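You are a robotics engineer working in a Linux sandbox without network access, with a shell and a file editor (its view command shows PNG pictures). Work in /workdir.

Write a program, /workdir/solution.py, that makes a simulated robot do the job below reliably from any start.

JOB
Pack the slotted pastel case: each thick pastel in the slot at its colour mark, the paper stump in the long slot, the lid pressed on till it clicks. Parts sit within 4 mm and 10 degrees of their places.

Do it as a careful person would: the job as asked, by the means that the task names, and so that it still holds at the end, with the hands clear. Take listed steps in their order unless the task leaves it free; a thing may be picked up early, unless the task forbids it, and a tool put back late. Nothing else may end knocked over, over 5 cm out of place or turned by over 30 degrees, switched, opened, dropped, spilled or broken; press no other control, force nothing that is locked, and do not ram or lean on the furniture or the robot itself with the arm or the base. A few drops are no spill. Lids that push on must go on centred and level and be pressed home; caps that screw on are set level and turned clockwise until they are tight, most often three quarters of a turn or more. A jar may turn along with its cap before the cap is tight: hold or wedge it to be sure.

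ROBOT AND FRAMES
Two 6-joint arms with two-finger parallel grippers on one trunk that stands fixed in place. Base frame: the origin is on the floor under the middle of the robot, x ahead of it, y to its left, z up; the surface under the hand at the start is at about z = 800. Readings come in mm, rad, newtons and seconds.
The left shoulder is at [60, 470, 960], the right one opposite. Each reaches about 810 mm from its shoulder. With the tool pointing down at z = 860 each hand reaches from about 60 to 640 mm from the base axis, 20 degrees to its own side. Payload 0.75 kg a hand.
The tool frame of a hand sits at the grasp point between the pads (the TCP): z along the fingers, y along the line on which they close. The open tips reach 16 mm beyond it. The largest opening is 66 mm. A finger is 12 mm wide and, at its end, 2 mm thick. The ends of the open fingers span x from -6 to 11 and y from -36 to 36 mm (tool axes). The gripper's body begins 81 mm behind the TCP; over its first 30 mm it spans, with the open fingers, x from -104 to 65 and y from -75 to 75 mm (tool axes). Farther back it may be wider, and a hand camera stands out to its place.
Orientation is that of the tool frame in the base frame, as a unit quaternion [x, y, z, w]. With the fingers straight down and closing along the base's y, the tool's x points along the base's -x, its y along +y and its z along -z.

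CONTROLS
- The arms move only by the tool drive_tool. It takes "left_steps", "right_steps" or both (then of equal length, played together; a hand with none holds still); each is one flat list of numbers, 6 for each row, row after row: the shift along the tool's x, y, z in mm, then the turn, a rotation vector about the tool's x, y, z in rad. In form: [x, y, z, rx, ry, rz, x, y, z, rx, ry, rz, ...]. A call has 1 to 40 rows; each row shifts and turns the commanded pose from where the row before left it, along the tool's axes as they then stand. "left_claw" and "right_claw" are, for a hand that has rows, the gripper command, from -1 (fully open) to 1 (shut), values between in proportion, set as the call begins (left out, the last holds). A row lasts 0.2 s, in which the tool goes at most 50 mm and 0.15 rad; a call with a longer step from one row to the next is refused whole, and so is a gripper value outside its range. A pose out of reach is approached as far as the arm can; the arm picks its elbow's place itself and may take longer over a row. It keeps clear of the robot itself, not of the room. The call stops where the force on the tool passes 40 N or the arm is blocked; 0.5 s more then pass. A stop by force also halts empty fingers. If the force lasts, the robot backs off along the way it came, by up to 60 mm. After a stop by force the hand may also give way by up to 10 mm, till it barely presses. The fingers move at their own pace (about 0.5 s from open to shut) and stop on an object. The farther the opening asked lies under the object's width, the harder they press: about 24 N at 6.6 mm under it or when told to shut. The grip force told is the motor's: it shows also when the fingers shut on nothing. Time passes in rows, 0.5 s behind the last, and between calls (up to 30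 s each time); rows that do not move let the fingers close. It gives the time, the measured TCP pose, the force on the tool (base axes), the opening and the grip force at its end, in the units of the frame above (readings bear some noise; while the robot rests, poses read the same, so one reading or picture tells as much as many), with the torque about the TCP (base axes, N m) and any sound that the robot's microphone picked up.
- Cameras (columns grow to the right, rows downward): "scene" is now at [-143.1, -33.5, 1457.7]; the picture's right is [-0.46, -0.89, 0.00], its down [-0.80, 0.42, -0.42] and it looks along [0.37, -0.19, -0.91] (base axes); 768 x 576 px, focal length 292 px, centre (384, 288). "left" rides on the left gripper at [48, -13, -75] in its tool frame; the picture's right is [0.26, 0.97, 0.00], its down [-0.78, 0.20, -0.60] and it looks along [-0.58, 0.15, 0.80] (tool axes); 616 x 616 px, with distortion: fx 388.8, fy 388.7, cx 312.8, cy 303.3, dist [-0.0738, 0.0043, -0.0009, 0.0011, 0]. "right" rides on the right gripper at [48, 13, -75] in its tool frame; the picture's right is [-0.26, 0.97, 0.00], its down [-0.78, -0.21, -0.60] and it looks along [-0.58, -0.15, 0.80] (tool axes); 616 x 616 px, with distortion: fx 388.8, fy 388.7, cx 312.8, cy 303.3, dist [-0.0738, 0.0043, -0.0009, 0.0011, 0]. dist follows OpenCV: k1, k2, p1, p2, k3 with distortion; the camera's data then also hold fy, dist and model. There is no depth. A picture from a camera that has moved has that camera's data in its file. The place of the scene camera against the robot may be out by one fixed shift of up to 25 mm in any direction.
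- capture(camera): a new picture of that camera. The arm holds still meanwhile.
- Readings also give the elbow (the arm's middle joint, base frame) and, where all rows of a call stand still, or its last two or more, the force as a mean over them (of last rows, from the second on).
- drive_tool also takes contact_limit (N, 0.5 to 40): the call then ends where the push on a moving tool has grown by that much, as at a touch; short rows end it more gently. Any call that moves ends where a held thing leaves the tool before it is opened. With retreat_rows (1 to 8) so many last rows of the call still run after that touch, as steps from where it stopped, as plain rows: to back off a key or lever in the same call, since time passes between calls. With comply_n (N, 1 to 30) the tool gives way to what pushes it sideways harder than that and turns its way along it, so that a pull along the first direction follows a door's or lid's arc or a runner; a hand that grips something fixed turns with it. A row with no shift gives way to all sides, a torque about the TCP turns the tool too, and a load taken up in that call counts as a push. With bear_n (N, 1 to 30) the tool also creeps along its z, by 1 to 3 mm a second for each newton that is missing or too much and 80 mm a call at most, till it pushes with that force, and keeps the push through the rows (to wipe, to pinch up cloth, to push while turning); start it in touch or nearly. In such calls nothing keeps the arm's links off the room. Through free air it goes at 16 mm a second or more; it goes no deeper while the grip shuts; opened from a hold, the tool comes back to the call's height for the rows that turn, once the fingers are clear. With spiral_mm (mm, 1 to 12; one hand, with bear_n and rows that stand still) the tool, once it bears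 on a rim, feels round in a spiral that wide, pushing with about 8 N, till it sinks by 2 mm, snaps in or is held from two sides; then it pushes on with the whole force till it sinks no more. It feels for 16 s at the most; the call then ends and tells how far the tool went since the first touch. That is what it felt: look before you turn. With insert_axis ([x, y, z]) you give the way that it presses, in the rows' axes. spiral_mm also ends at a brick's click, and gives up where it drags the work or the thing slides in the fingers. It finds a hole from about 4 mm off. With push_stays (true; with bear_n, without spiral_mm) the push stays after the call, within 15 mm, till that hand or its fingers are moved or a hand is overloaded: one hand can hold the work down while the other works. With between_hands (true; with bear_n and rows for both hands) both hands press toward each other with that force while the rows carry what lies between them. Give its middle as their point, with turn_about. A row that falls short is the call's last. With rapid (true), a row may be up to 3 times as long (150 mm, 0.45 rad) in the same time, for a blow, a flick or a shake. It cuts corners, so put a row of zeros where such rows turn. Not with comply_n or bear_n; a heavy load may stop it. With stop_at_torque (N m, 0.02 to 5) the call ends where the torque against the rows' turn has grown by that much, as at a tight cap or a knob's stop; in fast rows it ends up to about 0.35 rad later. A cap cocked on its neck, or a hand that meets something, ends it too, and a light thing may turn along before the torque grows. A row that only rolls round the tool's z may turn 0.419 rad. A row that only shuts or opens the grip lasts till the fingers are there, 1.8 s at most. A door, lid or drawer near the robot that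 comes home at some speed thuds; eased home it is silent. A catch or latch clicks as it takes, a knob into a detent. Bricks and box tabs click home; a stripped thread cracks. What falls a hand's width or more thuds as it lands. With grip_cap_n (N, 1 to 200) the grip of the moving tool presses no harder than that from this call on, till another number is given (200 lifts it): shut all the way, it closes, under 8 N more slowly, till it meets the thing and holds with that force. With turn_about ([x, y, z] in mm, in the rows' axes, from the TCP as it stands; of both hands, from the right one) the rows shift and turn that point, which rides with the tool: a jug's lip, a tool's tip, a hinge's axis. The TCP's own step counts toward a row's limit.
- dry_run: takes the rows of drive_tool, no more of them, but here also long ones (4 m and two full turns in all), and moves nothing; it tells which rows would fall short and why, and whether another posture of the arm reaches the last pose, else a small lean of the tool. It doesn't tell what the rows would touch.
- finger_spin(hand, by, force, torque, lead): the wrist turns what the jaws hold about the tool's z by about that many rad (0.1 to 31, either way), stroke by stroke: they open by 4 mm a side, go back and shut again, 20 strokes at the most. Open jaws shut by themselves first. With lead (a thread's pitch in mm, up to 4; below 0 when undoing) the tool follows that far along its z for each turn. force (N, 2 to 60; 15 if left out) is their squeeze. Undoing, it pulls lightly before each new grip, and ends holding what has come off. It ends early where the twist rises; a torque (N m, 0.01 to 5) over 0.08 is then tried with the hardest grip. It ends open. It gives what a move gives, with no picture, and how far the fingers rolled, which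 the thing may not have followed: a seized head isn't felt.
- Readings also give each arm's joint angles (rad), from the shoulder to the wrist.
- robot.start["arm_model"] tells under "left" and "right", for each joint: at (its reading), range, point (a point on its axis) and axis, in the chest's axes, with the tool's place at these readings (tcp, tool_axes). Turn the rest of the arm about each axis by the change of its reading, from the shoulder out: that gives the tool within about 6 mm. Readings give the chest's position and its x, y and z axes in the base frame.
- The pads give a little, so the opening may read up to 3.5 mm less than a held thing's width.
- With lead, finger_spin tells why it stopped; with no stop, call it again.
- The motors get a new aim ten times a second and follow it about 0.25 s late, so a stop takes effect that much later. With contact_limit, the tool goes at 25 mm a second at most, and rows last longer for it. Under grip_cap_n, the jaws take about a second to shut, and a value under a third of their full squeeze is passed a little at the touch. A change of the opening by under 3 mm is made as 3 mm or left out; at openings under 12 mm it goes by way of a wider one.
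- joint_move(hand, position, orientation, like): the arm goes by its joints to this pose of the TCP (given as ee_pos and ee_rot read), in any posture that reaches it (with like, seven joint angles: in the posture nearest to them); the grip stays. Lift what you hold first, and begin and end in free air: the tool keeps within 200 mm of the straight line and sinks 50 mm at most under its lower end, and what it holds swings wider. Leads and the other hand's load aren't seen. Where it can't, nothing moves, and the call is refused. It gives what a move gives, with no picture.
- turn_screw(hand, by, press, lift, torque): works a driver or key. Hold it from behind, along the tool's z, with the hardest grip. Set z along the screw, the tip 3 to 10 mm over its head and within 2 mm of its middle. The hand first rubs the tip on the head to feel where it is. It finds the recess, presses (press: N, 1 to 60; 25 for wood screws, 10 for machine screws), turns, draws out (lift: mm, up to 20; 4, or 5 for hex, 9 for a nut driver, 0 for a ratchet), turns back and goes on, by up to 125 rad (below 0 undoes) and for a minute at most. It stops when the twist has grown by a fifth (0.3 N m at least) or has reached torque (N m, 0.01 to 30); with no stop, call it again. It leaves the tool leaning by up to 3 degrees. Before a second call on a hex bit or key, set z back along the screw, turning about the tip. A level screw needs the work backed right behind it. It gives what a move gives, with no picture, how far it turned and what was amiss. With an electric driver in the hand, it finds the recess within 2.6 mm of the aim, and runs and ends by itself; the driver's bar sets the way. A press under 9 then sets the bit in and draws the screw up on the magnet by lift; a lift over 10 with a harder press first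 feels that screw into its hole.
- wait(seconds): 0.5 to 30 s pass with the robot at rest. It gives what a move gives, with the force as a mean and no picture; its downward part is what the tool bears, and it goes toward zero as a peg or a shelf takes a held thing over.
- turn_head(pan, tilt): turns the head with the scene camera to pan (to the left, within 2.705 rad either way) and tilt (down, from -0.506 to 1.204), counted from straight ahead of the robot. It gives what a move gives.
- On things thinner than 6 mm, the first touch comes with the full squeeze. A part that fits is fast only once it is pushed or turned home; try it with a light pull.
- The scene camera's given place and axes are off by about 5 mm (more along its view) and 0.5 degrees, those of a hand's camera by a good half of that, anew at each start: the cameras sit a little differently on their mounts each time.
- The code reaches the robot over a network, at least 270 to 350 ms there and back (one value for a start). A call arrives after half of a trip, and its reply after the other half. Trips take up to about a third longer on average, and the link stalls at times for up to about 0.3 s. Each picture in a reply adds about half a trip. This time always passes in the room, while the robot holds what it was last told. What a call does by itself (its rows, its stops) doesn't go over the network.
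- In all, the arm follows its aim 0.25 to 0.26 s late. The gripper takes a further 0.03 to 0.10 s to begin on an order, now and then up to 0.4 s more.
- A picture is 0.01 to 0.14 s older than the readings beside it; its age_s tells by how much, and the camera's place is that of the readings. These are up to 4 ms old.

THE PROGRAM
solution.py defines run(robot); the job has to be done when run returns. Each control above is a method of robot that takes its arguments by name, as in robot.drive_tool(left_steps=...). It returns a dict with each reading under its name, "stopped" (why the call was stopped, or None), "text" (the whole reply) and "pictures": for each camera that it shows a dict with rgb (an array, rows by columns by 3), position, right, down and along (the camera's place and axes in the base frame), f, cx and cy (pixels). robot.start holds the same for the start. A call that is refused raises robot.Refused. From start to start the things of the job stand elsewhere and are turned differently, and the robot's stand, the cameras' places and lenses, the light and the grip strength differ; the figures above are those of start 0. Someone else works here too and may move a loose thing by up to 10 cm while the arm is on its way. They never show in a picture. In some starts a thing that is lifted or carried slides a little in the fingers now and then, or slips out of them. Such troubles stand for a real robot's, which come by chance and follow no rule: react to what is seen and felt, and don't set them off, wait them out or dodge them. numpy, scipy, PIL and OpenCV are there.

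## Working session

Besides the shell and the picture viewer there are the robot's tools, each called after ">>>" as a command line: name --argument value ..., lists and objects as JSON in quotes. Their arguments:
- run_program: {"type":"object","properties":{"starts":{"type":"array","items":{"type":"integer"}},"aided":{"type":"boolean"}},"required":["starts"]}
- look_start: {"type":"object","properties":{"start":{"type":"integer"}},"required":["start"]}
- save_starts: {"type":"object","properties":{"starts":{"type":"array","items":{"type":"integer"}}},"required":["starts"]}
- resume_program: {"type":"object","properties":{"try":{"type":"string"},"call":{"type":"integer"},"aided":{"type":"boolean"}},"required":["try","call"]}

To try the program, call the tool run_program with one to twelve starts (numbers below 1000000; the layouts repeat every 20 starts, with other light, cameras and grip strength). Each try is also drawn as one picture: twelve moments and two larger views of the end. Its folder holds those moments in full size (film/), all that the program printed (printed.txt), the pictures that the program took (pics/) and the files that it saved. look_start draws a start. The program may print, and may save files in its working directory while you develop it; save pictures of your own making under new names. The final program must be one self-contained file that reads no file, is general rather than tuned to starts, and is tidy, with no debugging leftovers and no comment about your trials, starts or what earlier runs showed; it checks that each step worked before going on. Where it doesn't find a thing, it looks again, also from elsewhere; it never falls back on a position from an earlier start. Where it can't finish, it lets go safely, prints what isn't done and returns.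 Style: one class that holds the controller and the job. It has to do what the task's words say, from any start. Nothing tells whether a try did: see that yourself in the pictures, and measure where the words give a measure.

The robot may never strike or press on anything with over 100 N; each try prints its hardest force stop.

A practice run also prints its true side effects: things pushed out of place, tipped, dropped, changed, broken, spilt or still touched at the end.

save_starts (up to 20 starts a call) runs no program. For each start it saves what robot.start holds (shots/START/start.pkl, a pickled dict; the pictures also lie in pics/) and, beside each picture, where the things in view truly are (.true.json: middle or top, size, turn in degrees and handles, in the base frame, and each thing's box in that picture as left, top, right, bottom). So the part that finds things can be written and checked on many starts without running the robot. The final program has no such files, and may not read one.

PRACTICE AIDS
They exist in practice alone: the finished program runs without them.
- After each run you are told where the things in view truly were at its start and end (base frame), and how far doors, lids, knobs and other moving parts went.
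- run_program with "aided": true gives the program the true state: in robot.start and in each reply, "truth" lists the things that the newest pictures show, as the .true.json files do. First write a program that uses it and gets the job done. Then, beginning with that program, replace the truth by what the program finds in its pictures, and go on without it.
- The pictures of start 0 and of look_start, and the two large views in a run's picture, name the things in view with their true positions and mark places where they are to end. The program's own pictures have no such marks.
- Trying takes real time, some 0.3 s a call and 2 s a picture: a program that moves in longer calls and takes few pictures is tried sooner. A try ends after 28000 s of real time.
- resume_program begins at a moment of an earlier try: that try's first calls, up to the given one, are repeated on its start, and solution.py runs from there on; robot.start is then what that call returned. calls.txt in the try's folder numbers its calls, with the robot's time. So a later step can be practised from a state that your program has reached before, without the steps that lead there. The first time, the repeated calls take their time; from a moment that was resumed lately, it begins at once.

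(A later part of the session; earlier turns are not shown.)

View /workdir/pics/m0.png

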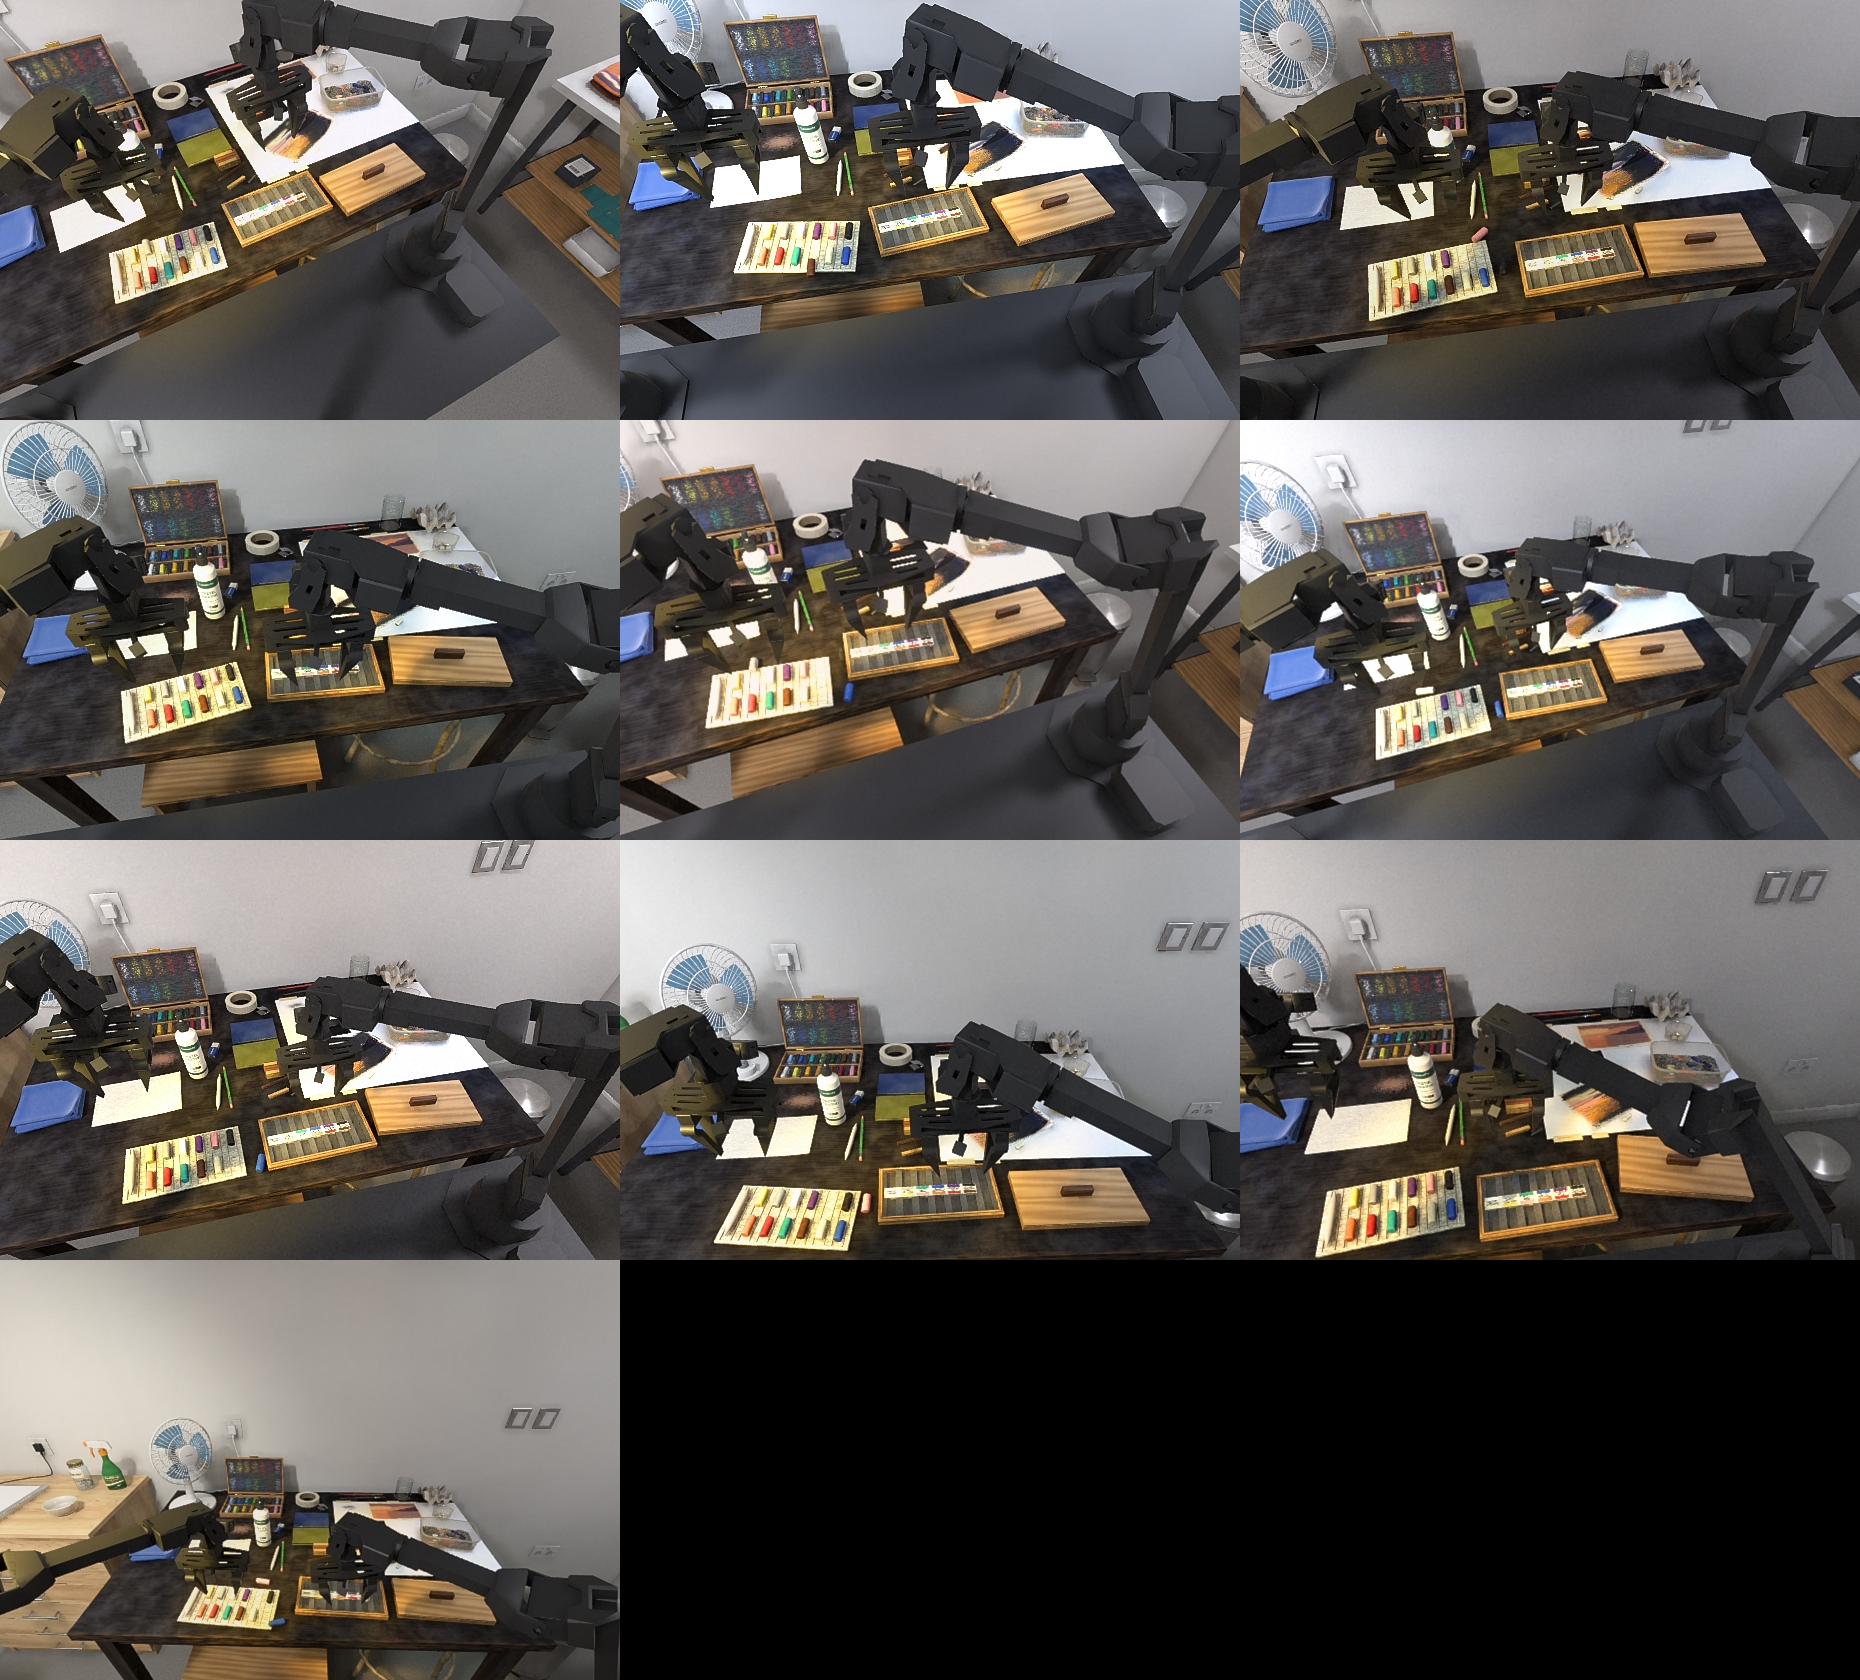

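View /workdir/pics/m1.png

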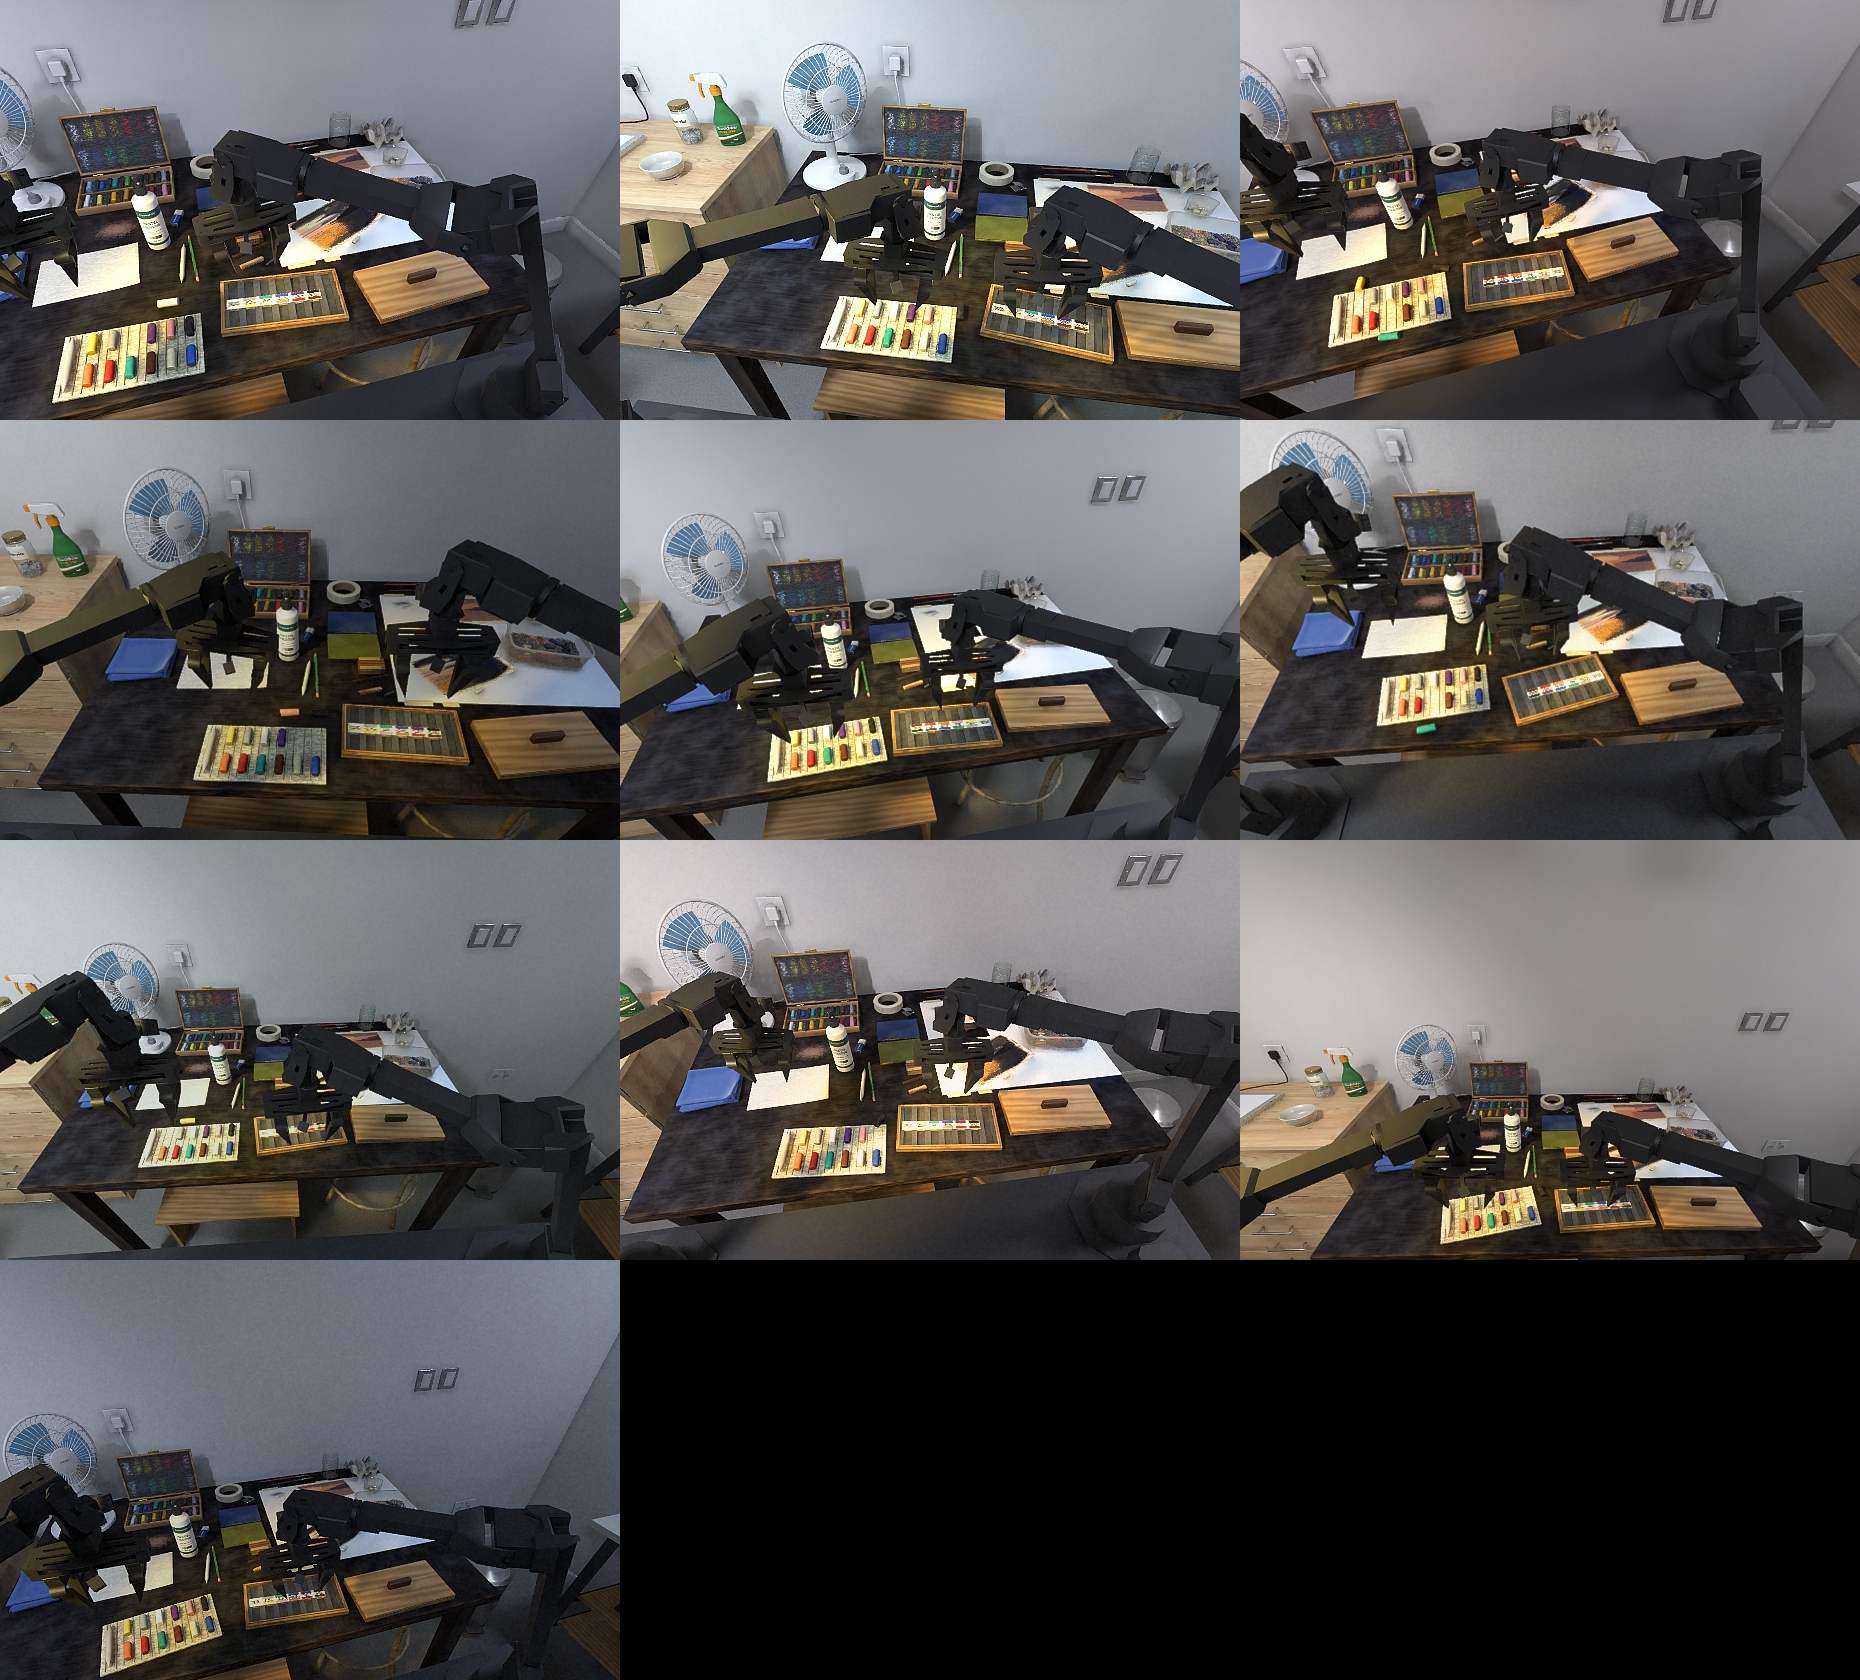

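```bash
cd /workdir; cat > t_sum2.py <<'E'
import json,pickle,glob,numpy as np
for s in range(20):
    T={}
    for c in ['scene','left','right']:
        for t in json.load(open(f'shots/{s}/pics/000_{c}.true.json'))['things']: T[t['name']]=t
    st=T['thick paper stump']
    if 'ribbed sorting board' in T:
        b=T['ribbed sorting board']; c=np.array(b['centre'][:2]); a=np.radians(b['yaw']+90)
    else:
        a=np.radians(st['yaw']); c=np.array(st['centre'][:2])-119*np.array([-np.sin(a),np.cos(a)])
    R=np.array([[np.cos(a),np.sin(a)],[-np.sin(a),np.cos(a)]])
    out=[]
    for n,t in T.items():
        if 'thick' in n:
            p=R@(np.array(t['centre'][:2])-c)
            out.append(f"{n.split()[1][:3]}({p[0]:.0f},{p[1]:.0f},{t['centre'][2]:.0f},{(t['yaw']-np.degrees(a)+90)%180-90:.0f})")
    print(s,' '.join(out))
E
python3 t_sum2.py; python3 -c "
import cv2,numpy as np
for cam in ['left','right']:
  ims=[cv2.imread(f'shots/{s}/pics/000_{cam}.png')[0:330] for s in range(20)]
  ims+= [np.zeros_like(ims[0])]
  cv2.imwrite(f'pics/m{cam}.png',np.vstack([np.hstack(ims[i*3:i*3+3]) for i in range(7)]))
"
```

```text
0 cre(-38,-78,814,0) yel(37,77,814,0) pin(36,-79,814,0) ora(-36,78,814,0) red(-37,38,814,0) bro(-37,-39,814,0) whi(36,-0,814,0) gre(50,39,814,3) tea(-37,0,814,0) blu(-38,-118,814,0) pur(36,-39,814,0) bla(36,-118,814,0) pap(1,119,814,0)
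1 cre(-37,-78,814,0) yel(37,78,814,0) pin(37,-78,814,0) ora(-37,78,814,0) red(-37,40,814,0) bro(-72,-40,814,5) whi(36,-0,814,0) gre(37,39,814,0) tea(-37,0,814,0) blu(-37,-116,814,0) pur(37,-39,814,0) bla(37,-117,814,0) pap(0,120,814,0)
2 cre(-37,-77,814,-1) yel(38,78,814,0) pin(89,-130,811,-48) ora(-36,79,814,0) red(-36,40,814,0) bro(-37,-39,814,0) whi(37,0,814,0) gre(38,39,814,0) tea(-37,1,814,0) blu(-37,-116,814,0) pur(38,-39,814,0) bla(-15,-166,808,-15) pap(2,120,814,0)
3 cre(-37,-78,814,0) yel(38,78,814,0) pin(37,-78,814,0) ora(-36,78,814,0) red(-36,39,814,0) bro(-37,-39,814,0) whi(37,0,814,0) gre(37,39,814,0) tea(-37,-0,814,0) blu(-37,-117,814,0) pur(37,-40,814,0) bla(36,-117,814,0) pap(1,119,814,0)
4 cre(-37,-79,814,0) yel(37,77,814,0) pin(38,-78,814,0) ora(-37,77,814,0) red(-37,38,814,0) bro(-36,-40,814,0) whi(37,-0,814,0) gre(81,41,813,4) tea(-37,-1,814,0) blu(-51,-178,808,-16) pur(37,-40,814,0) bla(68,-175,808,0) pap(-0,119,814,0)
5 cre(-36,-78,814,0) yel(37,78,814,0) pin(37,-78,814,0) ora(-37,78,814,0) red(-37,39,814,0) bro(-37,-39,814,0) whi(96,8,808,82) gre(37,39,814,0) tea(-37,0,814,0) blu(-23,-173,808,0) pur(37,-39,814,0) bla(37,-117,814,0) pap(0,119,814,0)
6 cre(-35,-78,814,0) yel(38,79,814,0) pin(38,-77,814,0) ora(-36,78,814,0) red(-36,39,814,0) bro(-36,-39,814,0) whi(38,1,814,0) gre(38,40,814,0) tea(-36,0,814,0) blu(-52,-177,808,-20) pur(39,-38,814,0) bla(39,-116,814,0) pap(-0,119,814,0)
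7 cre(-36,-78,814,0) yel(37,78,814,0) pin(42,-158,808,4) ora(-37,78,814,0) red(-37,38,814,0) bro(-36,-39,814,0) whi(37,1,814,0) gre(37,39,814,0) tea(-37,0,814,0) blu(-36,-117,814,0) pur(37,-38,814,0) bla(37,-117,814,0) pap(-1,120,814,0)
8 cre(-37,-78,814,0) yel(37,78,814,0) pin(38,-78,814,0) ora(-37,78,814,0) red(-37,38,814,0) bro(-37,-39,814,0) whi(37,1,814,0) gre(37,40,814,0) tea(-37,0,814,0) blu(-37,-117,814,0) pur(38,-39,814,0) bla(38,-117,814,0) pap(0,119,814,0)
9 cre(-37,-78,814,0) yel(38,78,814,0) pin(108,-80,808,83) ora(-36,78,814,0) red(-37,39,814,0) bro(-36,-39,814,0) whi(37,-0,814,0) gre(37,39,814,0) tea(-37,0,814,0) blu(-55,-153,811,-62) pur(38,-39,814,0) bla(36,-118,814,0) pap(1,118,814,0)
10 cre(-36,-78,814,0) yel(37,77,814,0) pin(38,-78,814,0) ora(-36,78,814,0) red(-36,39,814,0) bro(-37,-39,814,0) whi(120,-72,808,87) gre(38,39,814,0) tea(-37,-0,814,0) blu(-37,-117,814,0) pur(37,-40,814,0) bla(37,-117,814,0) pap(1,119,814,0)
11 cre(-36,-78,814,0) yel(37,78,814,0) pin(38,-78,814,0) ora(-37,78,814,0) red(-37,39,814,0) bro(-36,-39,814,0) whi(37,0,814,0) gre(37,39,814,0) tea(-37,0,814,0) blu(-36,-117,814,0) pur(38,-39,814,0) bla(60,-149,808,-2) pap(0,119,814,0)
12 cre(-37,-78,814,0) yel(89,74,811,-4) pin(37,-78,814,0) ora(-37,78,814,0) red(-37,39,814,0) bro(-37,-39,814,0) whi(37,0,814,0) gre(37,39,814,0) tea(-87,5,808,81) blu(-37,-117,814,0) pur(37,-39,814,0) bla(90,-134,808,62) pap(0,119,814,0)
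13 cre(-37,-78,814,0) yel(37,78,814,0) pin(120,-52,808,-86) ora(-37,78,814,0) red(-37,39,814,0) bro(-37,-39,814,0) whi(37,0,814,0) gre(37,39,814,0) tea(-37,0,814,0) blu(-37,-117,814,0) pur(37,-39,814,0) bla(121,-124,808,-89) pap(0,119,814,0)
14 cre(-36,-78,814,0) yel(37,79,814,0) pin(38,-77,814,0) ora(-37,78,814,0) red(-37,39,814,0) bro(-36,-39,814,0) whi(37,1,814,0) gre(37,40,814,0) tea(-37,0,814,0) blu(-36,-117,814,0) pur(38,-38,814,0) bla(38,-116,814,0) pap(-1,119,814,0)
15 cre(-37,-78,814,0) yel(38,77,814,0) pin(37,-78,814,0) ora(-36,78,814,0) red(-36,39,814,0) bro(-37,-38,814,0) whi(37,0,814,0) gre(37,38,814,0) tea(-107,18,808,-86) blu(-37,-117,814,0) pur(37,-39,814,0) bla(36,-117,814,0) pap(1,119,814,0)
16 cre(-38,-78,814,0) yel(96,28,808,88) pin(36,-77,814,0) ora(-36,78,814,0) red(-37,39,814,0) bro(-37,-39,814,0) whi(36,1,814,0) gre(37,40,814,0) tea(-37,0,814,0) blu(-38,-117,814,0) pur(37,-39,814,0) bla(36,-116,814,0) pap(0,119,814,0)
17 cre(-36,-77,814,0) yel(38,79,814,0) pin(37,-78,814,0) ora(-36,78,814,0) red(-37,39,814,0) bro(-37,-38,814,0) whi(37,0,814,0) gre(38,39,814,0) tea(-37,1,814,0) blu(-37,-117,814,0) pur(38,-39,814,0) bla(84,-122,812,-24) pap(1,120,814,0)
18 cre(-37,-78,814,0) yel(38,77,814,0) pin(37,-78,814,0) ora(-37,78,814,0) red(-37,38,814,0) bro(-37,-39,814,0) whi(37,-1,814,0) gre(38,38,814,0) tea(-37,-0,814,0) blu(-37,-117,814,0) pur(38,-40,814,0) bla(46,-166,808,11) pap(1,118,814,0)
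19 cre(-36,-78,814,0) yel(37,78,814,0) pin(38,-78,814,0) ora(-37,77,814,0) red(-37,38,814,0) bro(-36,-40,814,0) whi(37,0,814,0) gre(37,39,814,0) tea(-37,-0,814,0) blu(-36,-118,814,0) pur(38,-39,814,0) bla(38,-118,814,0) pap(-1,119,814,0)
```

View /workdir/pics/mright.png

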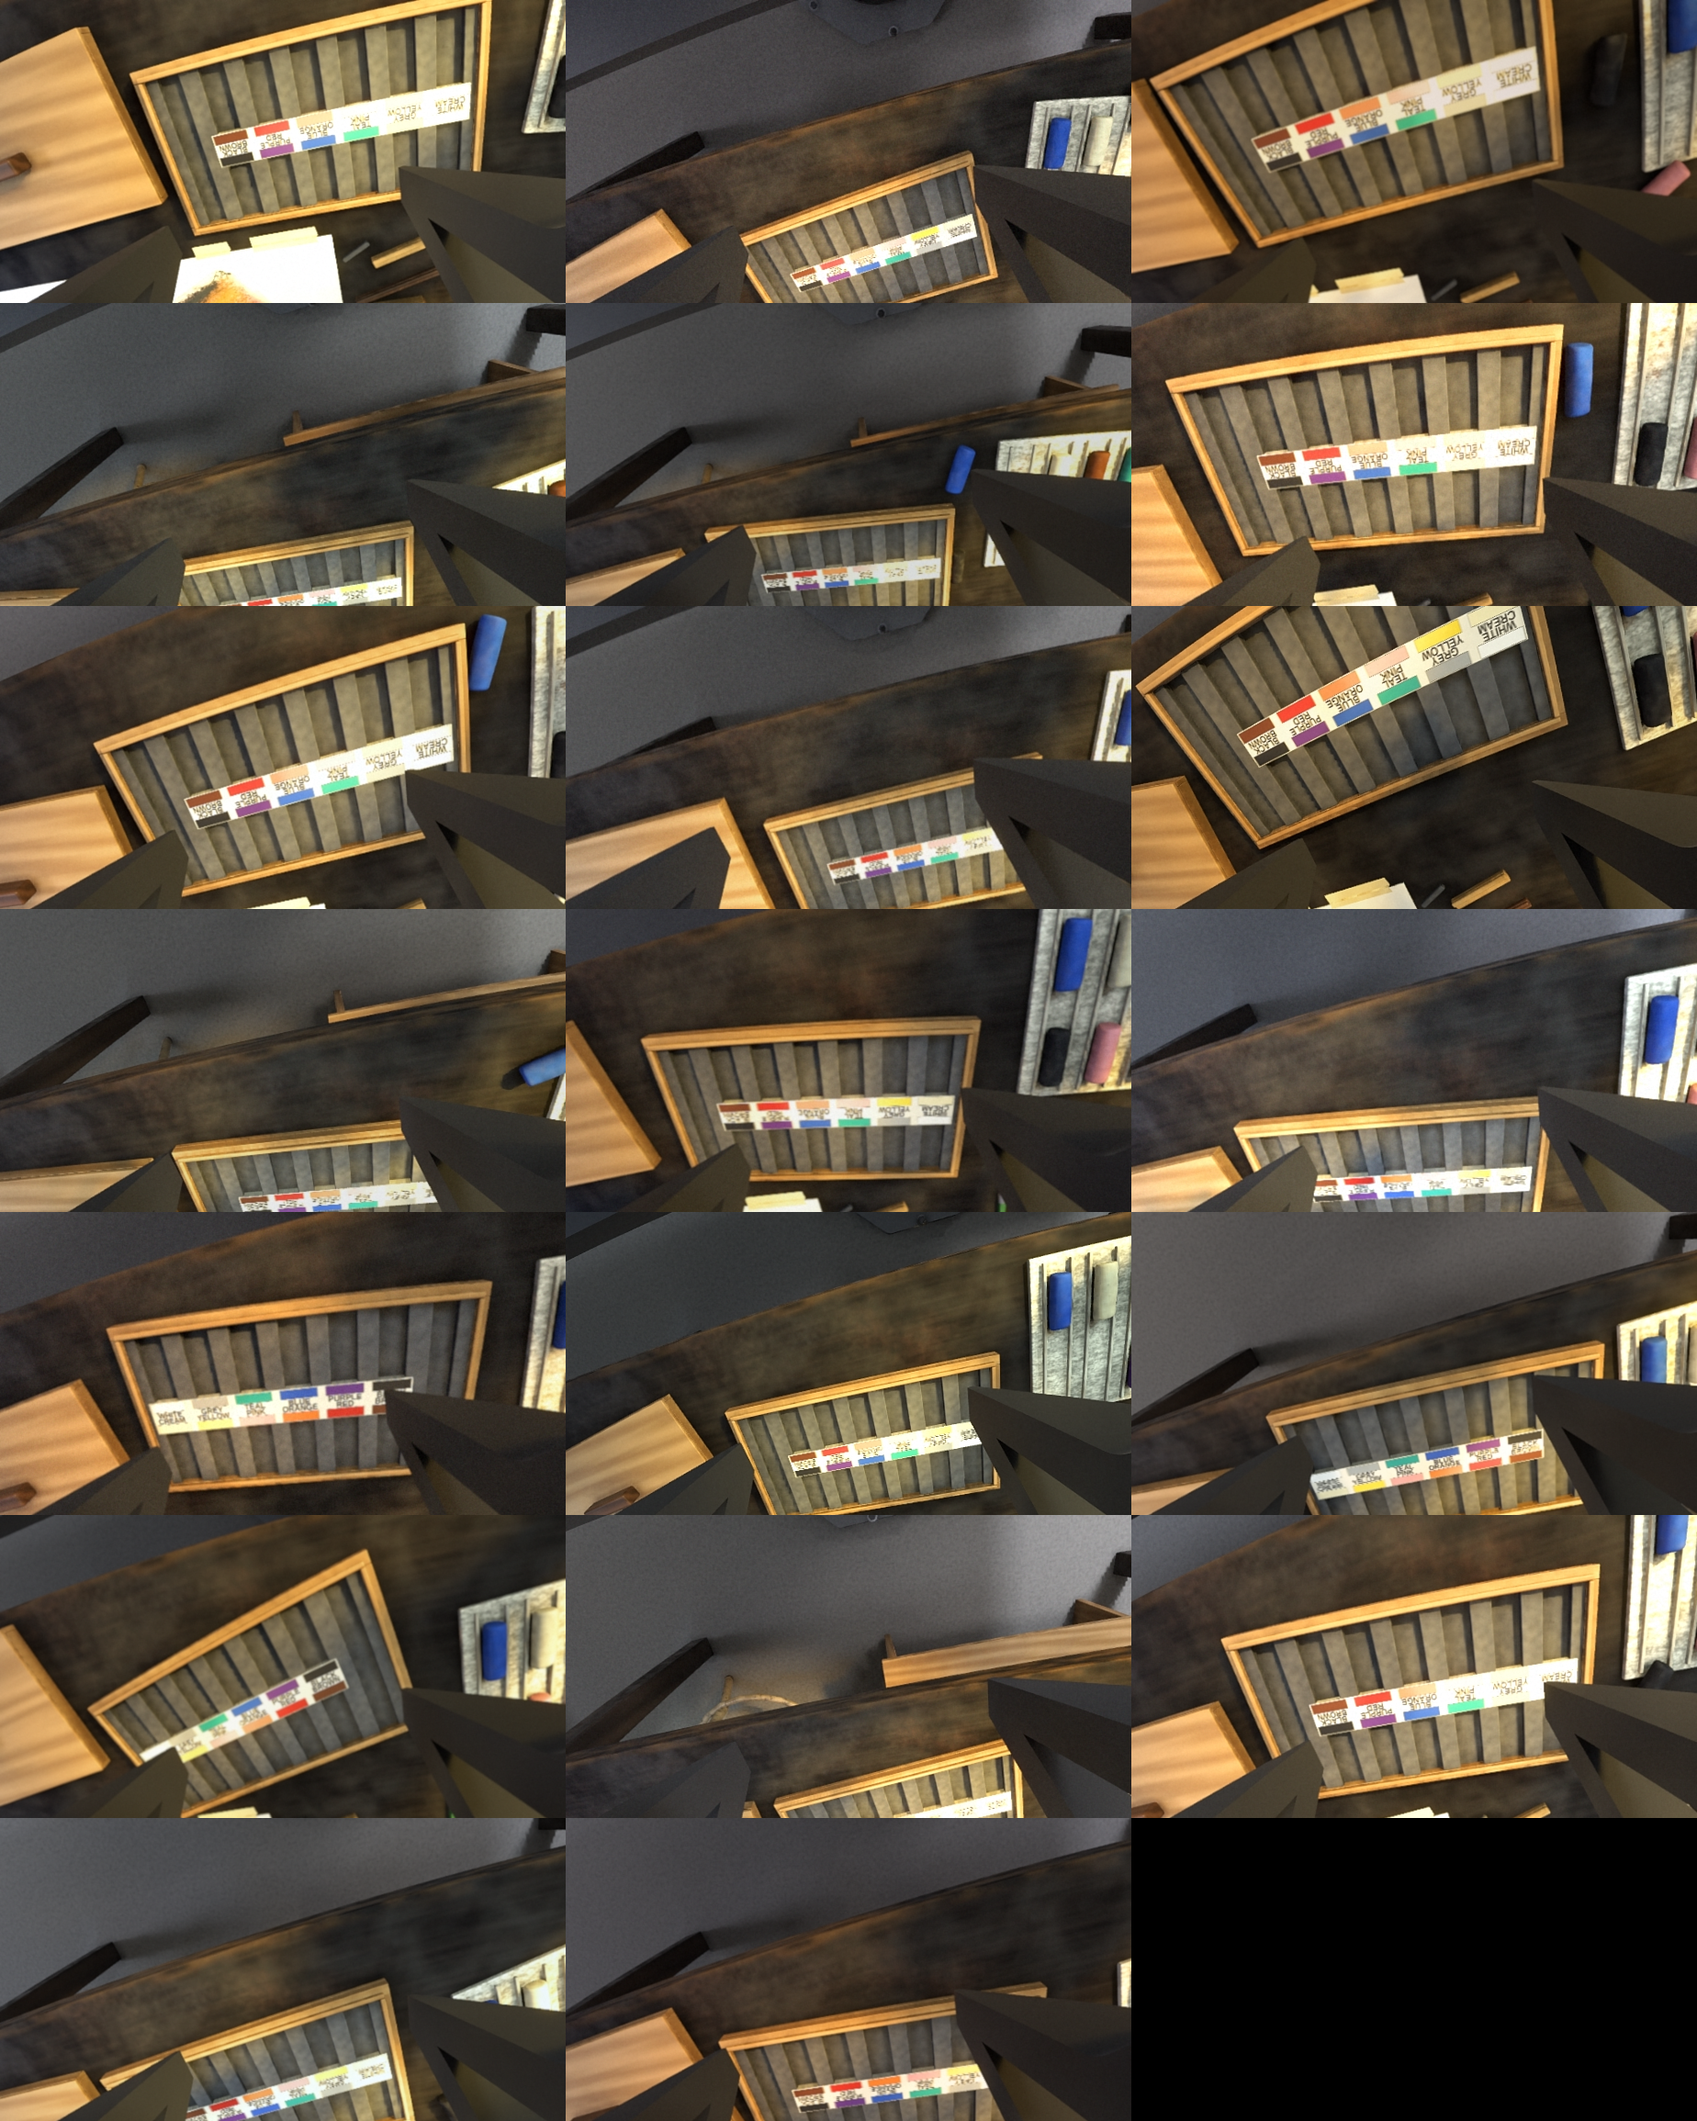

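View /workdir/pics/mleft.png

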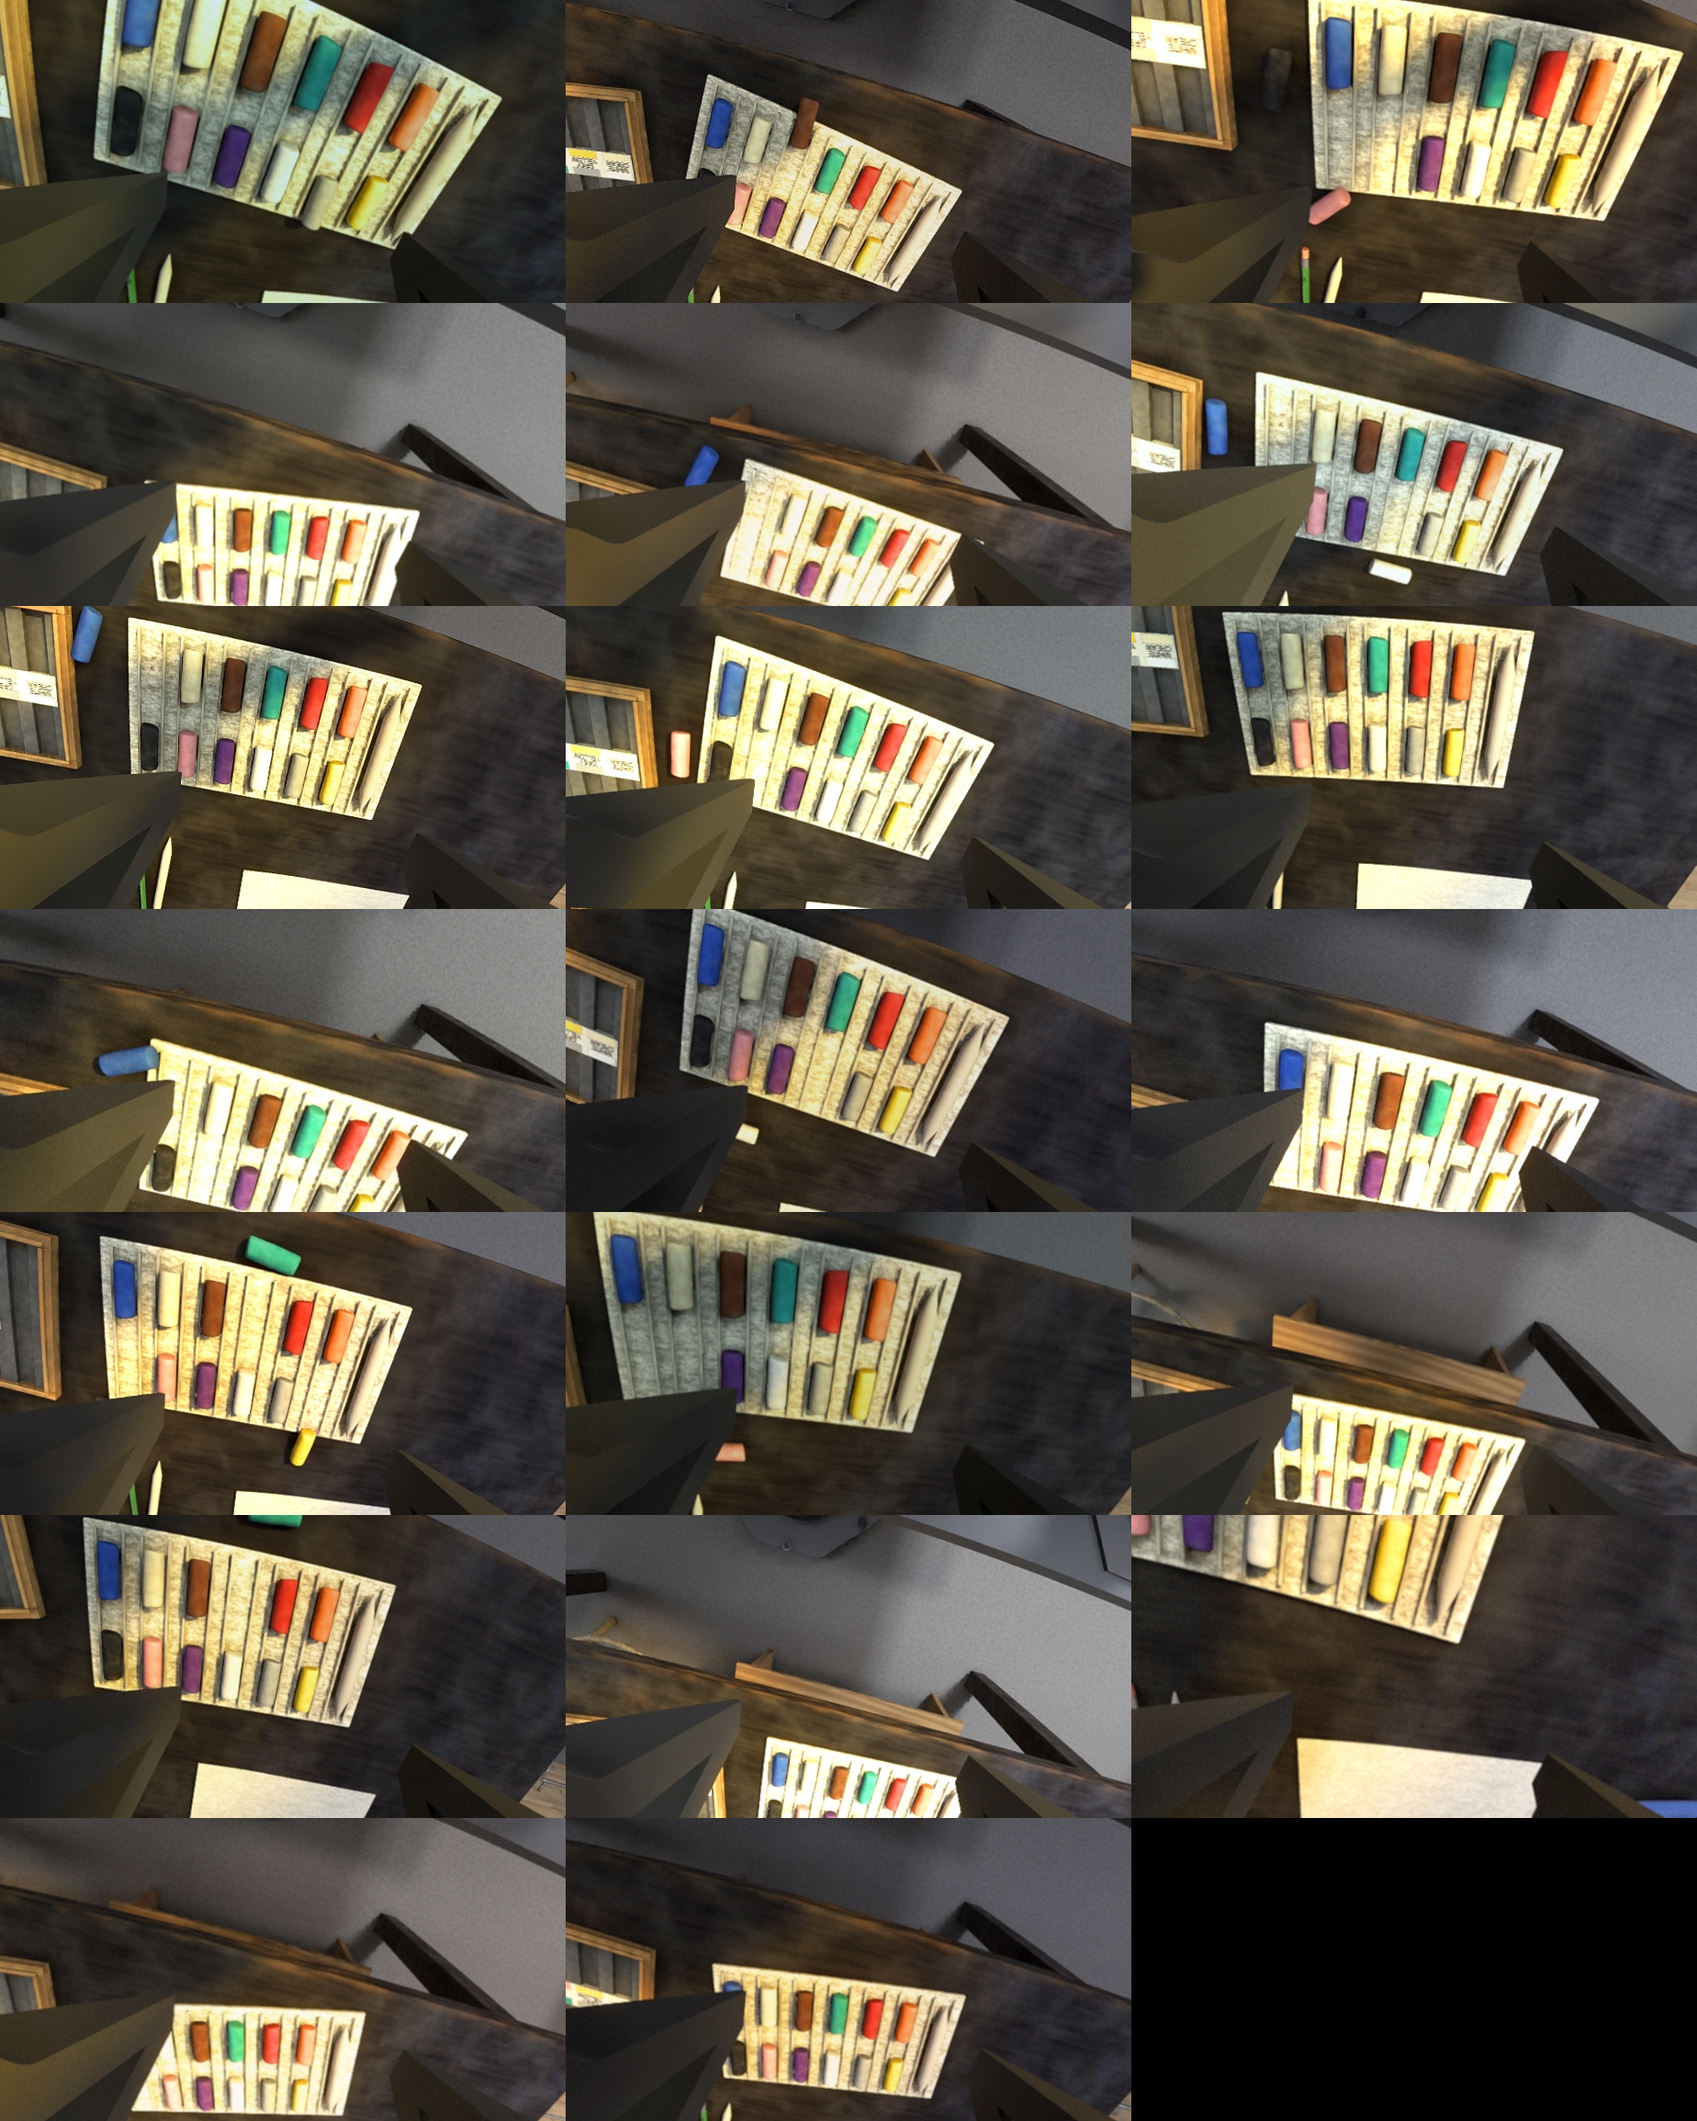

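```bash
cd /workdir; python3 -m pip list 2>/dev/null | head -50; which gcc g++ cc clang; lscpu | grep -E "Model name|Flags" | cut -c1-900
cat > solution.py <<'E'
import numpy as np, pickle, time
from scipy.spatial.transform import Rotation as Rot
DOWN=np.diag([-1.,1,-1])
def run(robot):
    log=[]
    st={'r':robot.start}
    def rec(tag,r):
        st['r']={**st['r'],**r}
        log.append((tag,r)); print(tag,list(r['pictures']),r['stopped']); return r
    rec('start',robot.start)
    cmd={h:(np.array(robot.start[h+'_ee_pos']),Rot.from_quat(robot.start[h+'_ee_rot']).as_matrix()) for h in('left','right')}
    def move(h,p,R,claw=None,tag='',pad=2):
        p0,R0=cmd[h]; p=np.array(p,float)
        rv=Rot.from_matrix(R0.T@R).as_rotvec()
        n=int(max(1,np.ceil(np.linalg.norm(p-p0)/25),np.ceil(np.linalg.norm(rv)/.1)))
        rows=[];Rk=R0
        for k in range(n):
            rows+=list(Rk.T@(p-p0)/n)+list(rv/n); Rk=Rk@Rot.from_rotvec(rv/n).as_matrix()
        rows+=[0]*6*pad
        kw={h+'_steps':[float(v) for v in rows]}
        if claw is not None: kw[h+'_claw']=claw
        r=rec(tag,robot.drive_tool(**kw)); cmd[h]=(p,R)
        Rm=Rot.from_quat(r[h+'_ee_rot']).as_matrix()
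        print('   err',np.round(np.array(r[h+'_ee_pos'])-p,1),np.round(np.degrees(Rot.from_matrix(Rm@R.T).as_rotvec()),1),r[h+'_wrist_force'],r[h+'_width'],r['clock'])
        return r
    def ori(yaw=0,pitch=0,roll=0):
        return Rot.from_euler('z',yaw,degrees=True).as_matrix()@Rot.from_euler('y',-pitch,degrees=True).as_matrix()@Rot.from_euler('x',roll,degrees=True).as_matrix()@DOWN
    def cap(c): 
        return rec('cap '+c,robot.capture(camera=c))
    r=move('right',[400,-211,960],ori(),tag='a'); print(r['text']); print(list(r))
    if 'right' not in r['pictures']: cap('right')
    def mv(h,p,R,claw=None):
        r=move(h,p,R,claw,tag=str(p))
        if h not in r['pictures']: cap(h)
    mv('right',[380,-211,900],ori())
    mv('right',[350,-150,870],ori(),claw=0.2)
    mv('right',[350,-280,870],ori(),claw=0.5)
    mv('right',[420,-280,870],ori(),claw=1)
    mv('right',[390,-211,930],ori(0,-30),claw=-1)
    mv('right',[390,-211,900],ori(90,0))
    mv('right',[390,-300,900],ori(-60,0))
    mv('right',[355,-507,950],ori())
    mv('right',[300,-420,890],ori(-45,20))
    mv('right',[330,-507,890],ori(0,0),claw=0)
    mv('right',[330,-400,1000],ori(0,0),claw=-1)
    mv('left',[380,113,950],ori())
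    mv('left',[330,113,880],ori(),claw=0.1)
    mv('left',[390,200,880],ori(),claw=0.1)
    mv('left',[390,150,880],ori(-70),claw=0.1)
    mv('left',[390,150,1000],ori(0),claw=-1)
    r=cap('scene'); print(r['text'])
    pickle.dump(log,open('log.pkl','wb'))
E
```

```text
which: no gcc in (/usr/local/sbin:/usr/local/bin:/usr/sbin:/usr/bin:/sbin:/bin)
which: no g++ in (/usr/local/sbin:/usr/local/bin:/usr/sbin:/usr/bin:/sbin:/bin)
which: no cc in (/usr/local/sbin:/usr/local/bin:/usr/sbin:/usr/bin:/sbin:/bin)
which: no clang in (/usr/local/sbin:/usr/local/bin:/usr/sbin:/usr/bin:/sbin:/bin)
bash: lscpu: command not found
```

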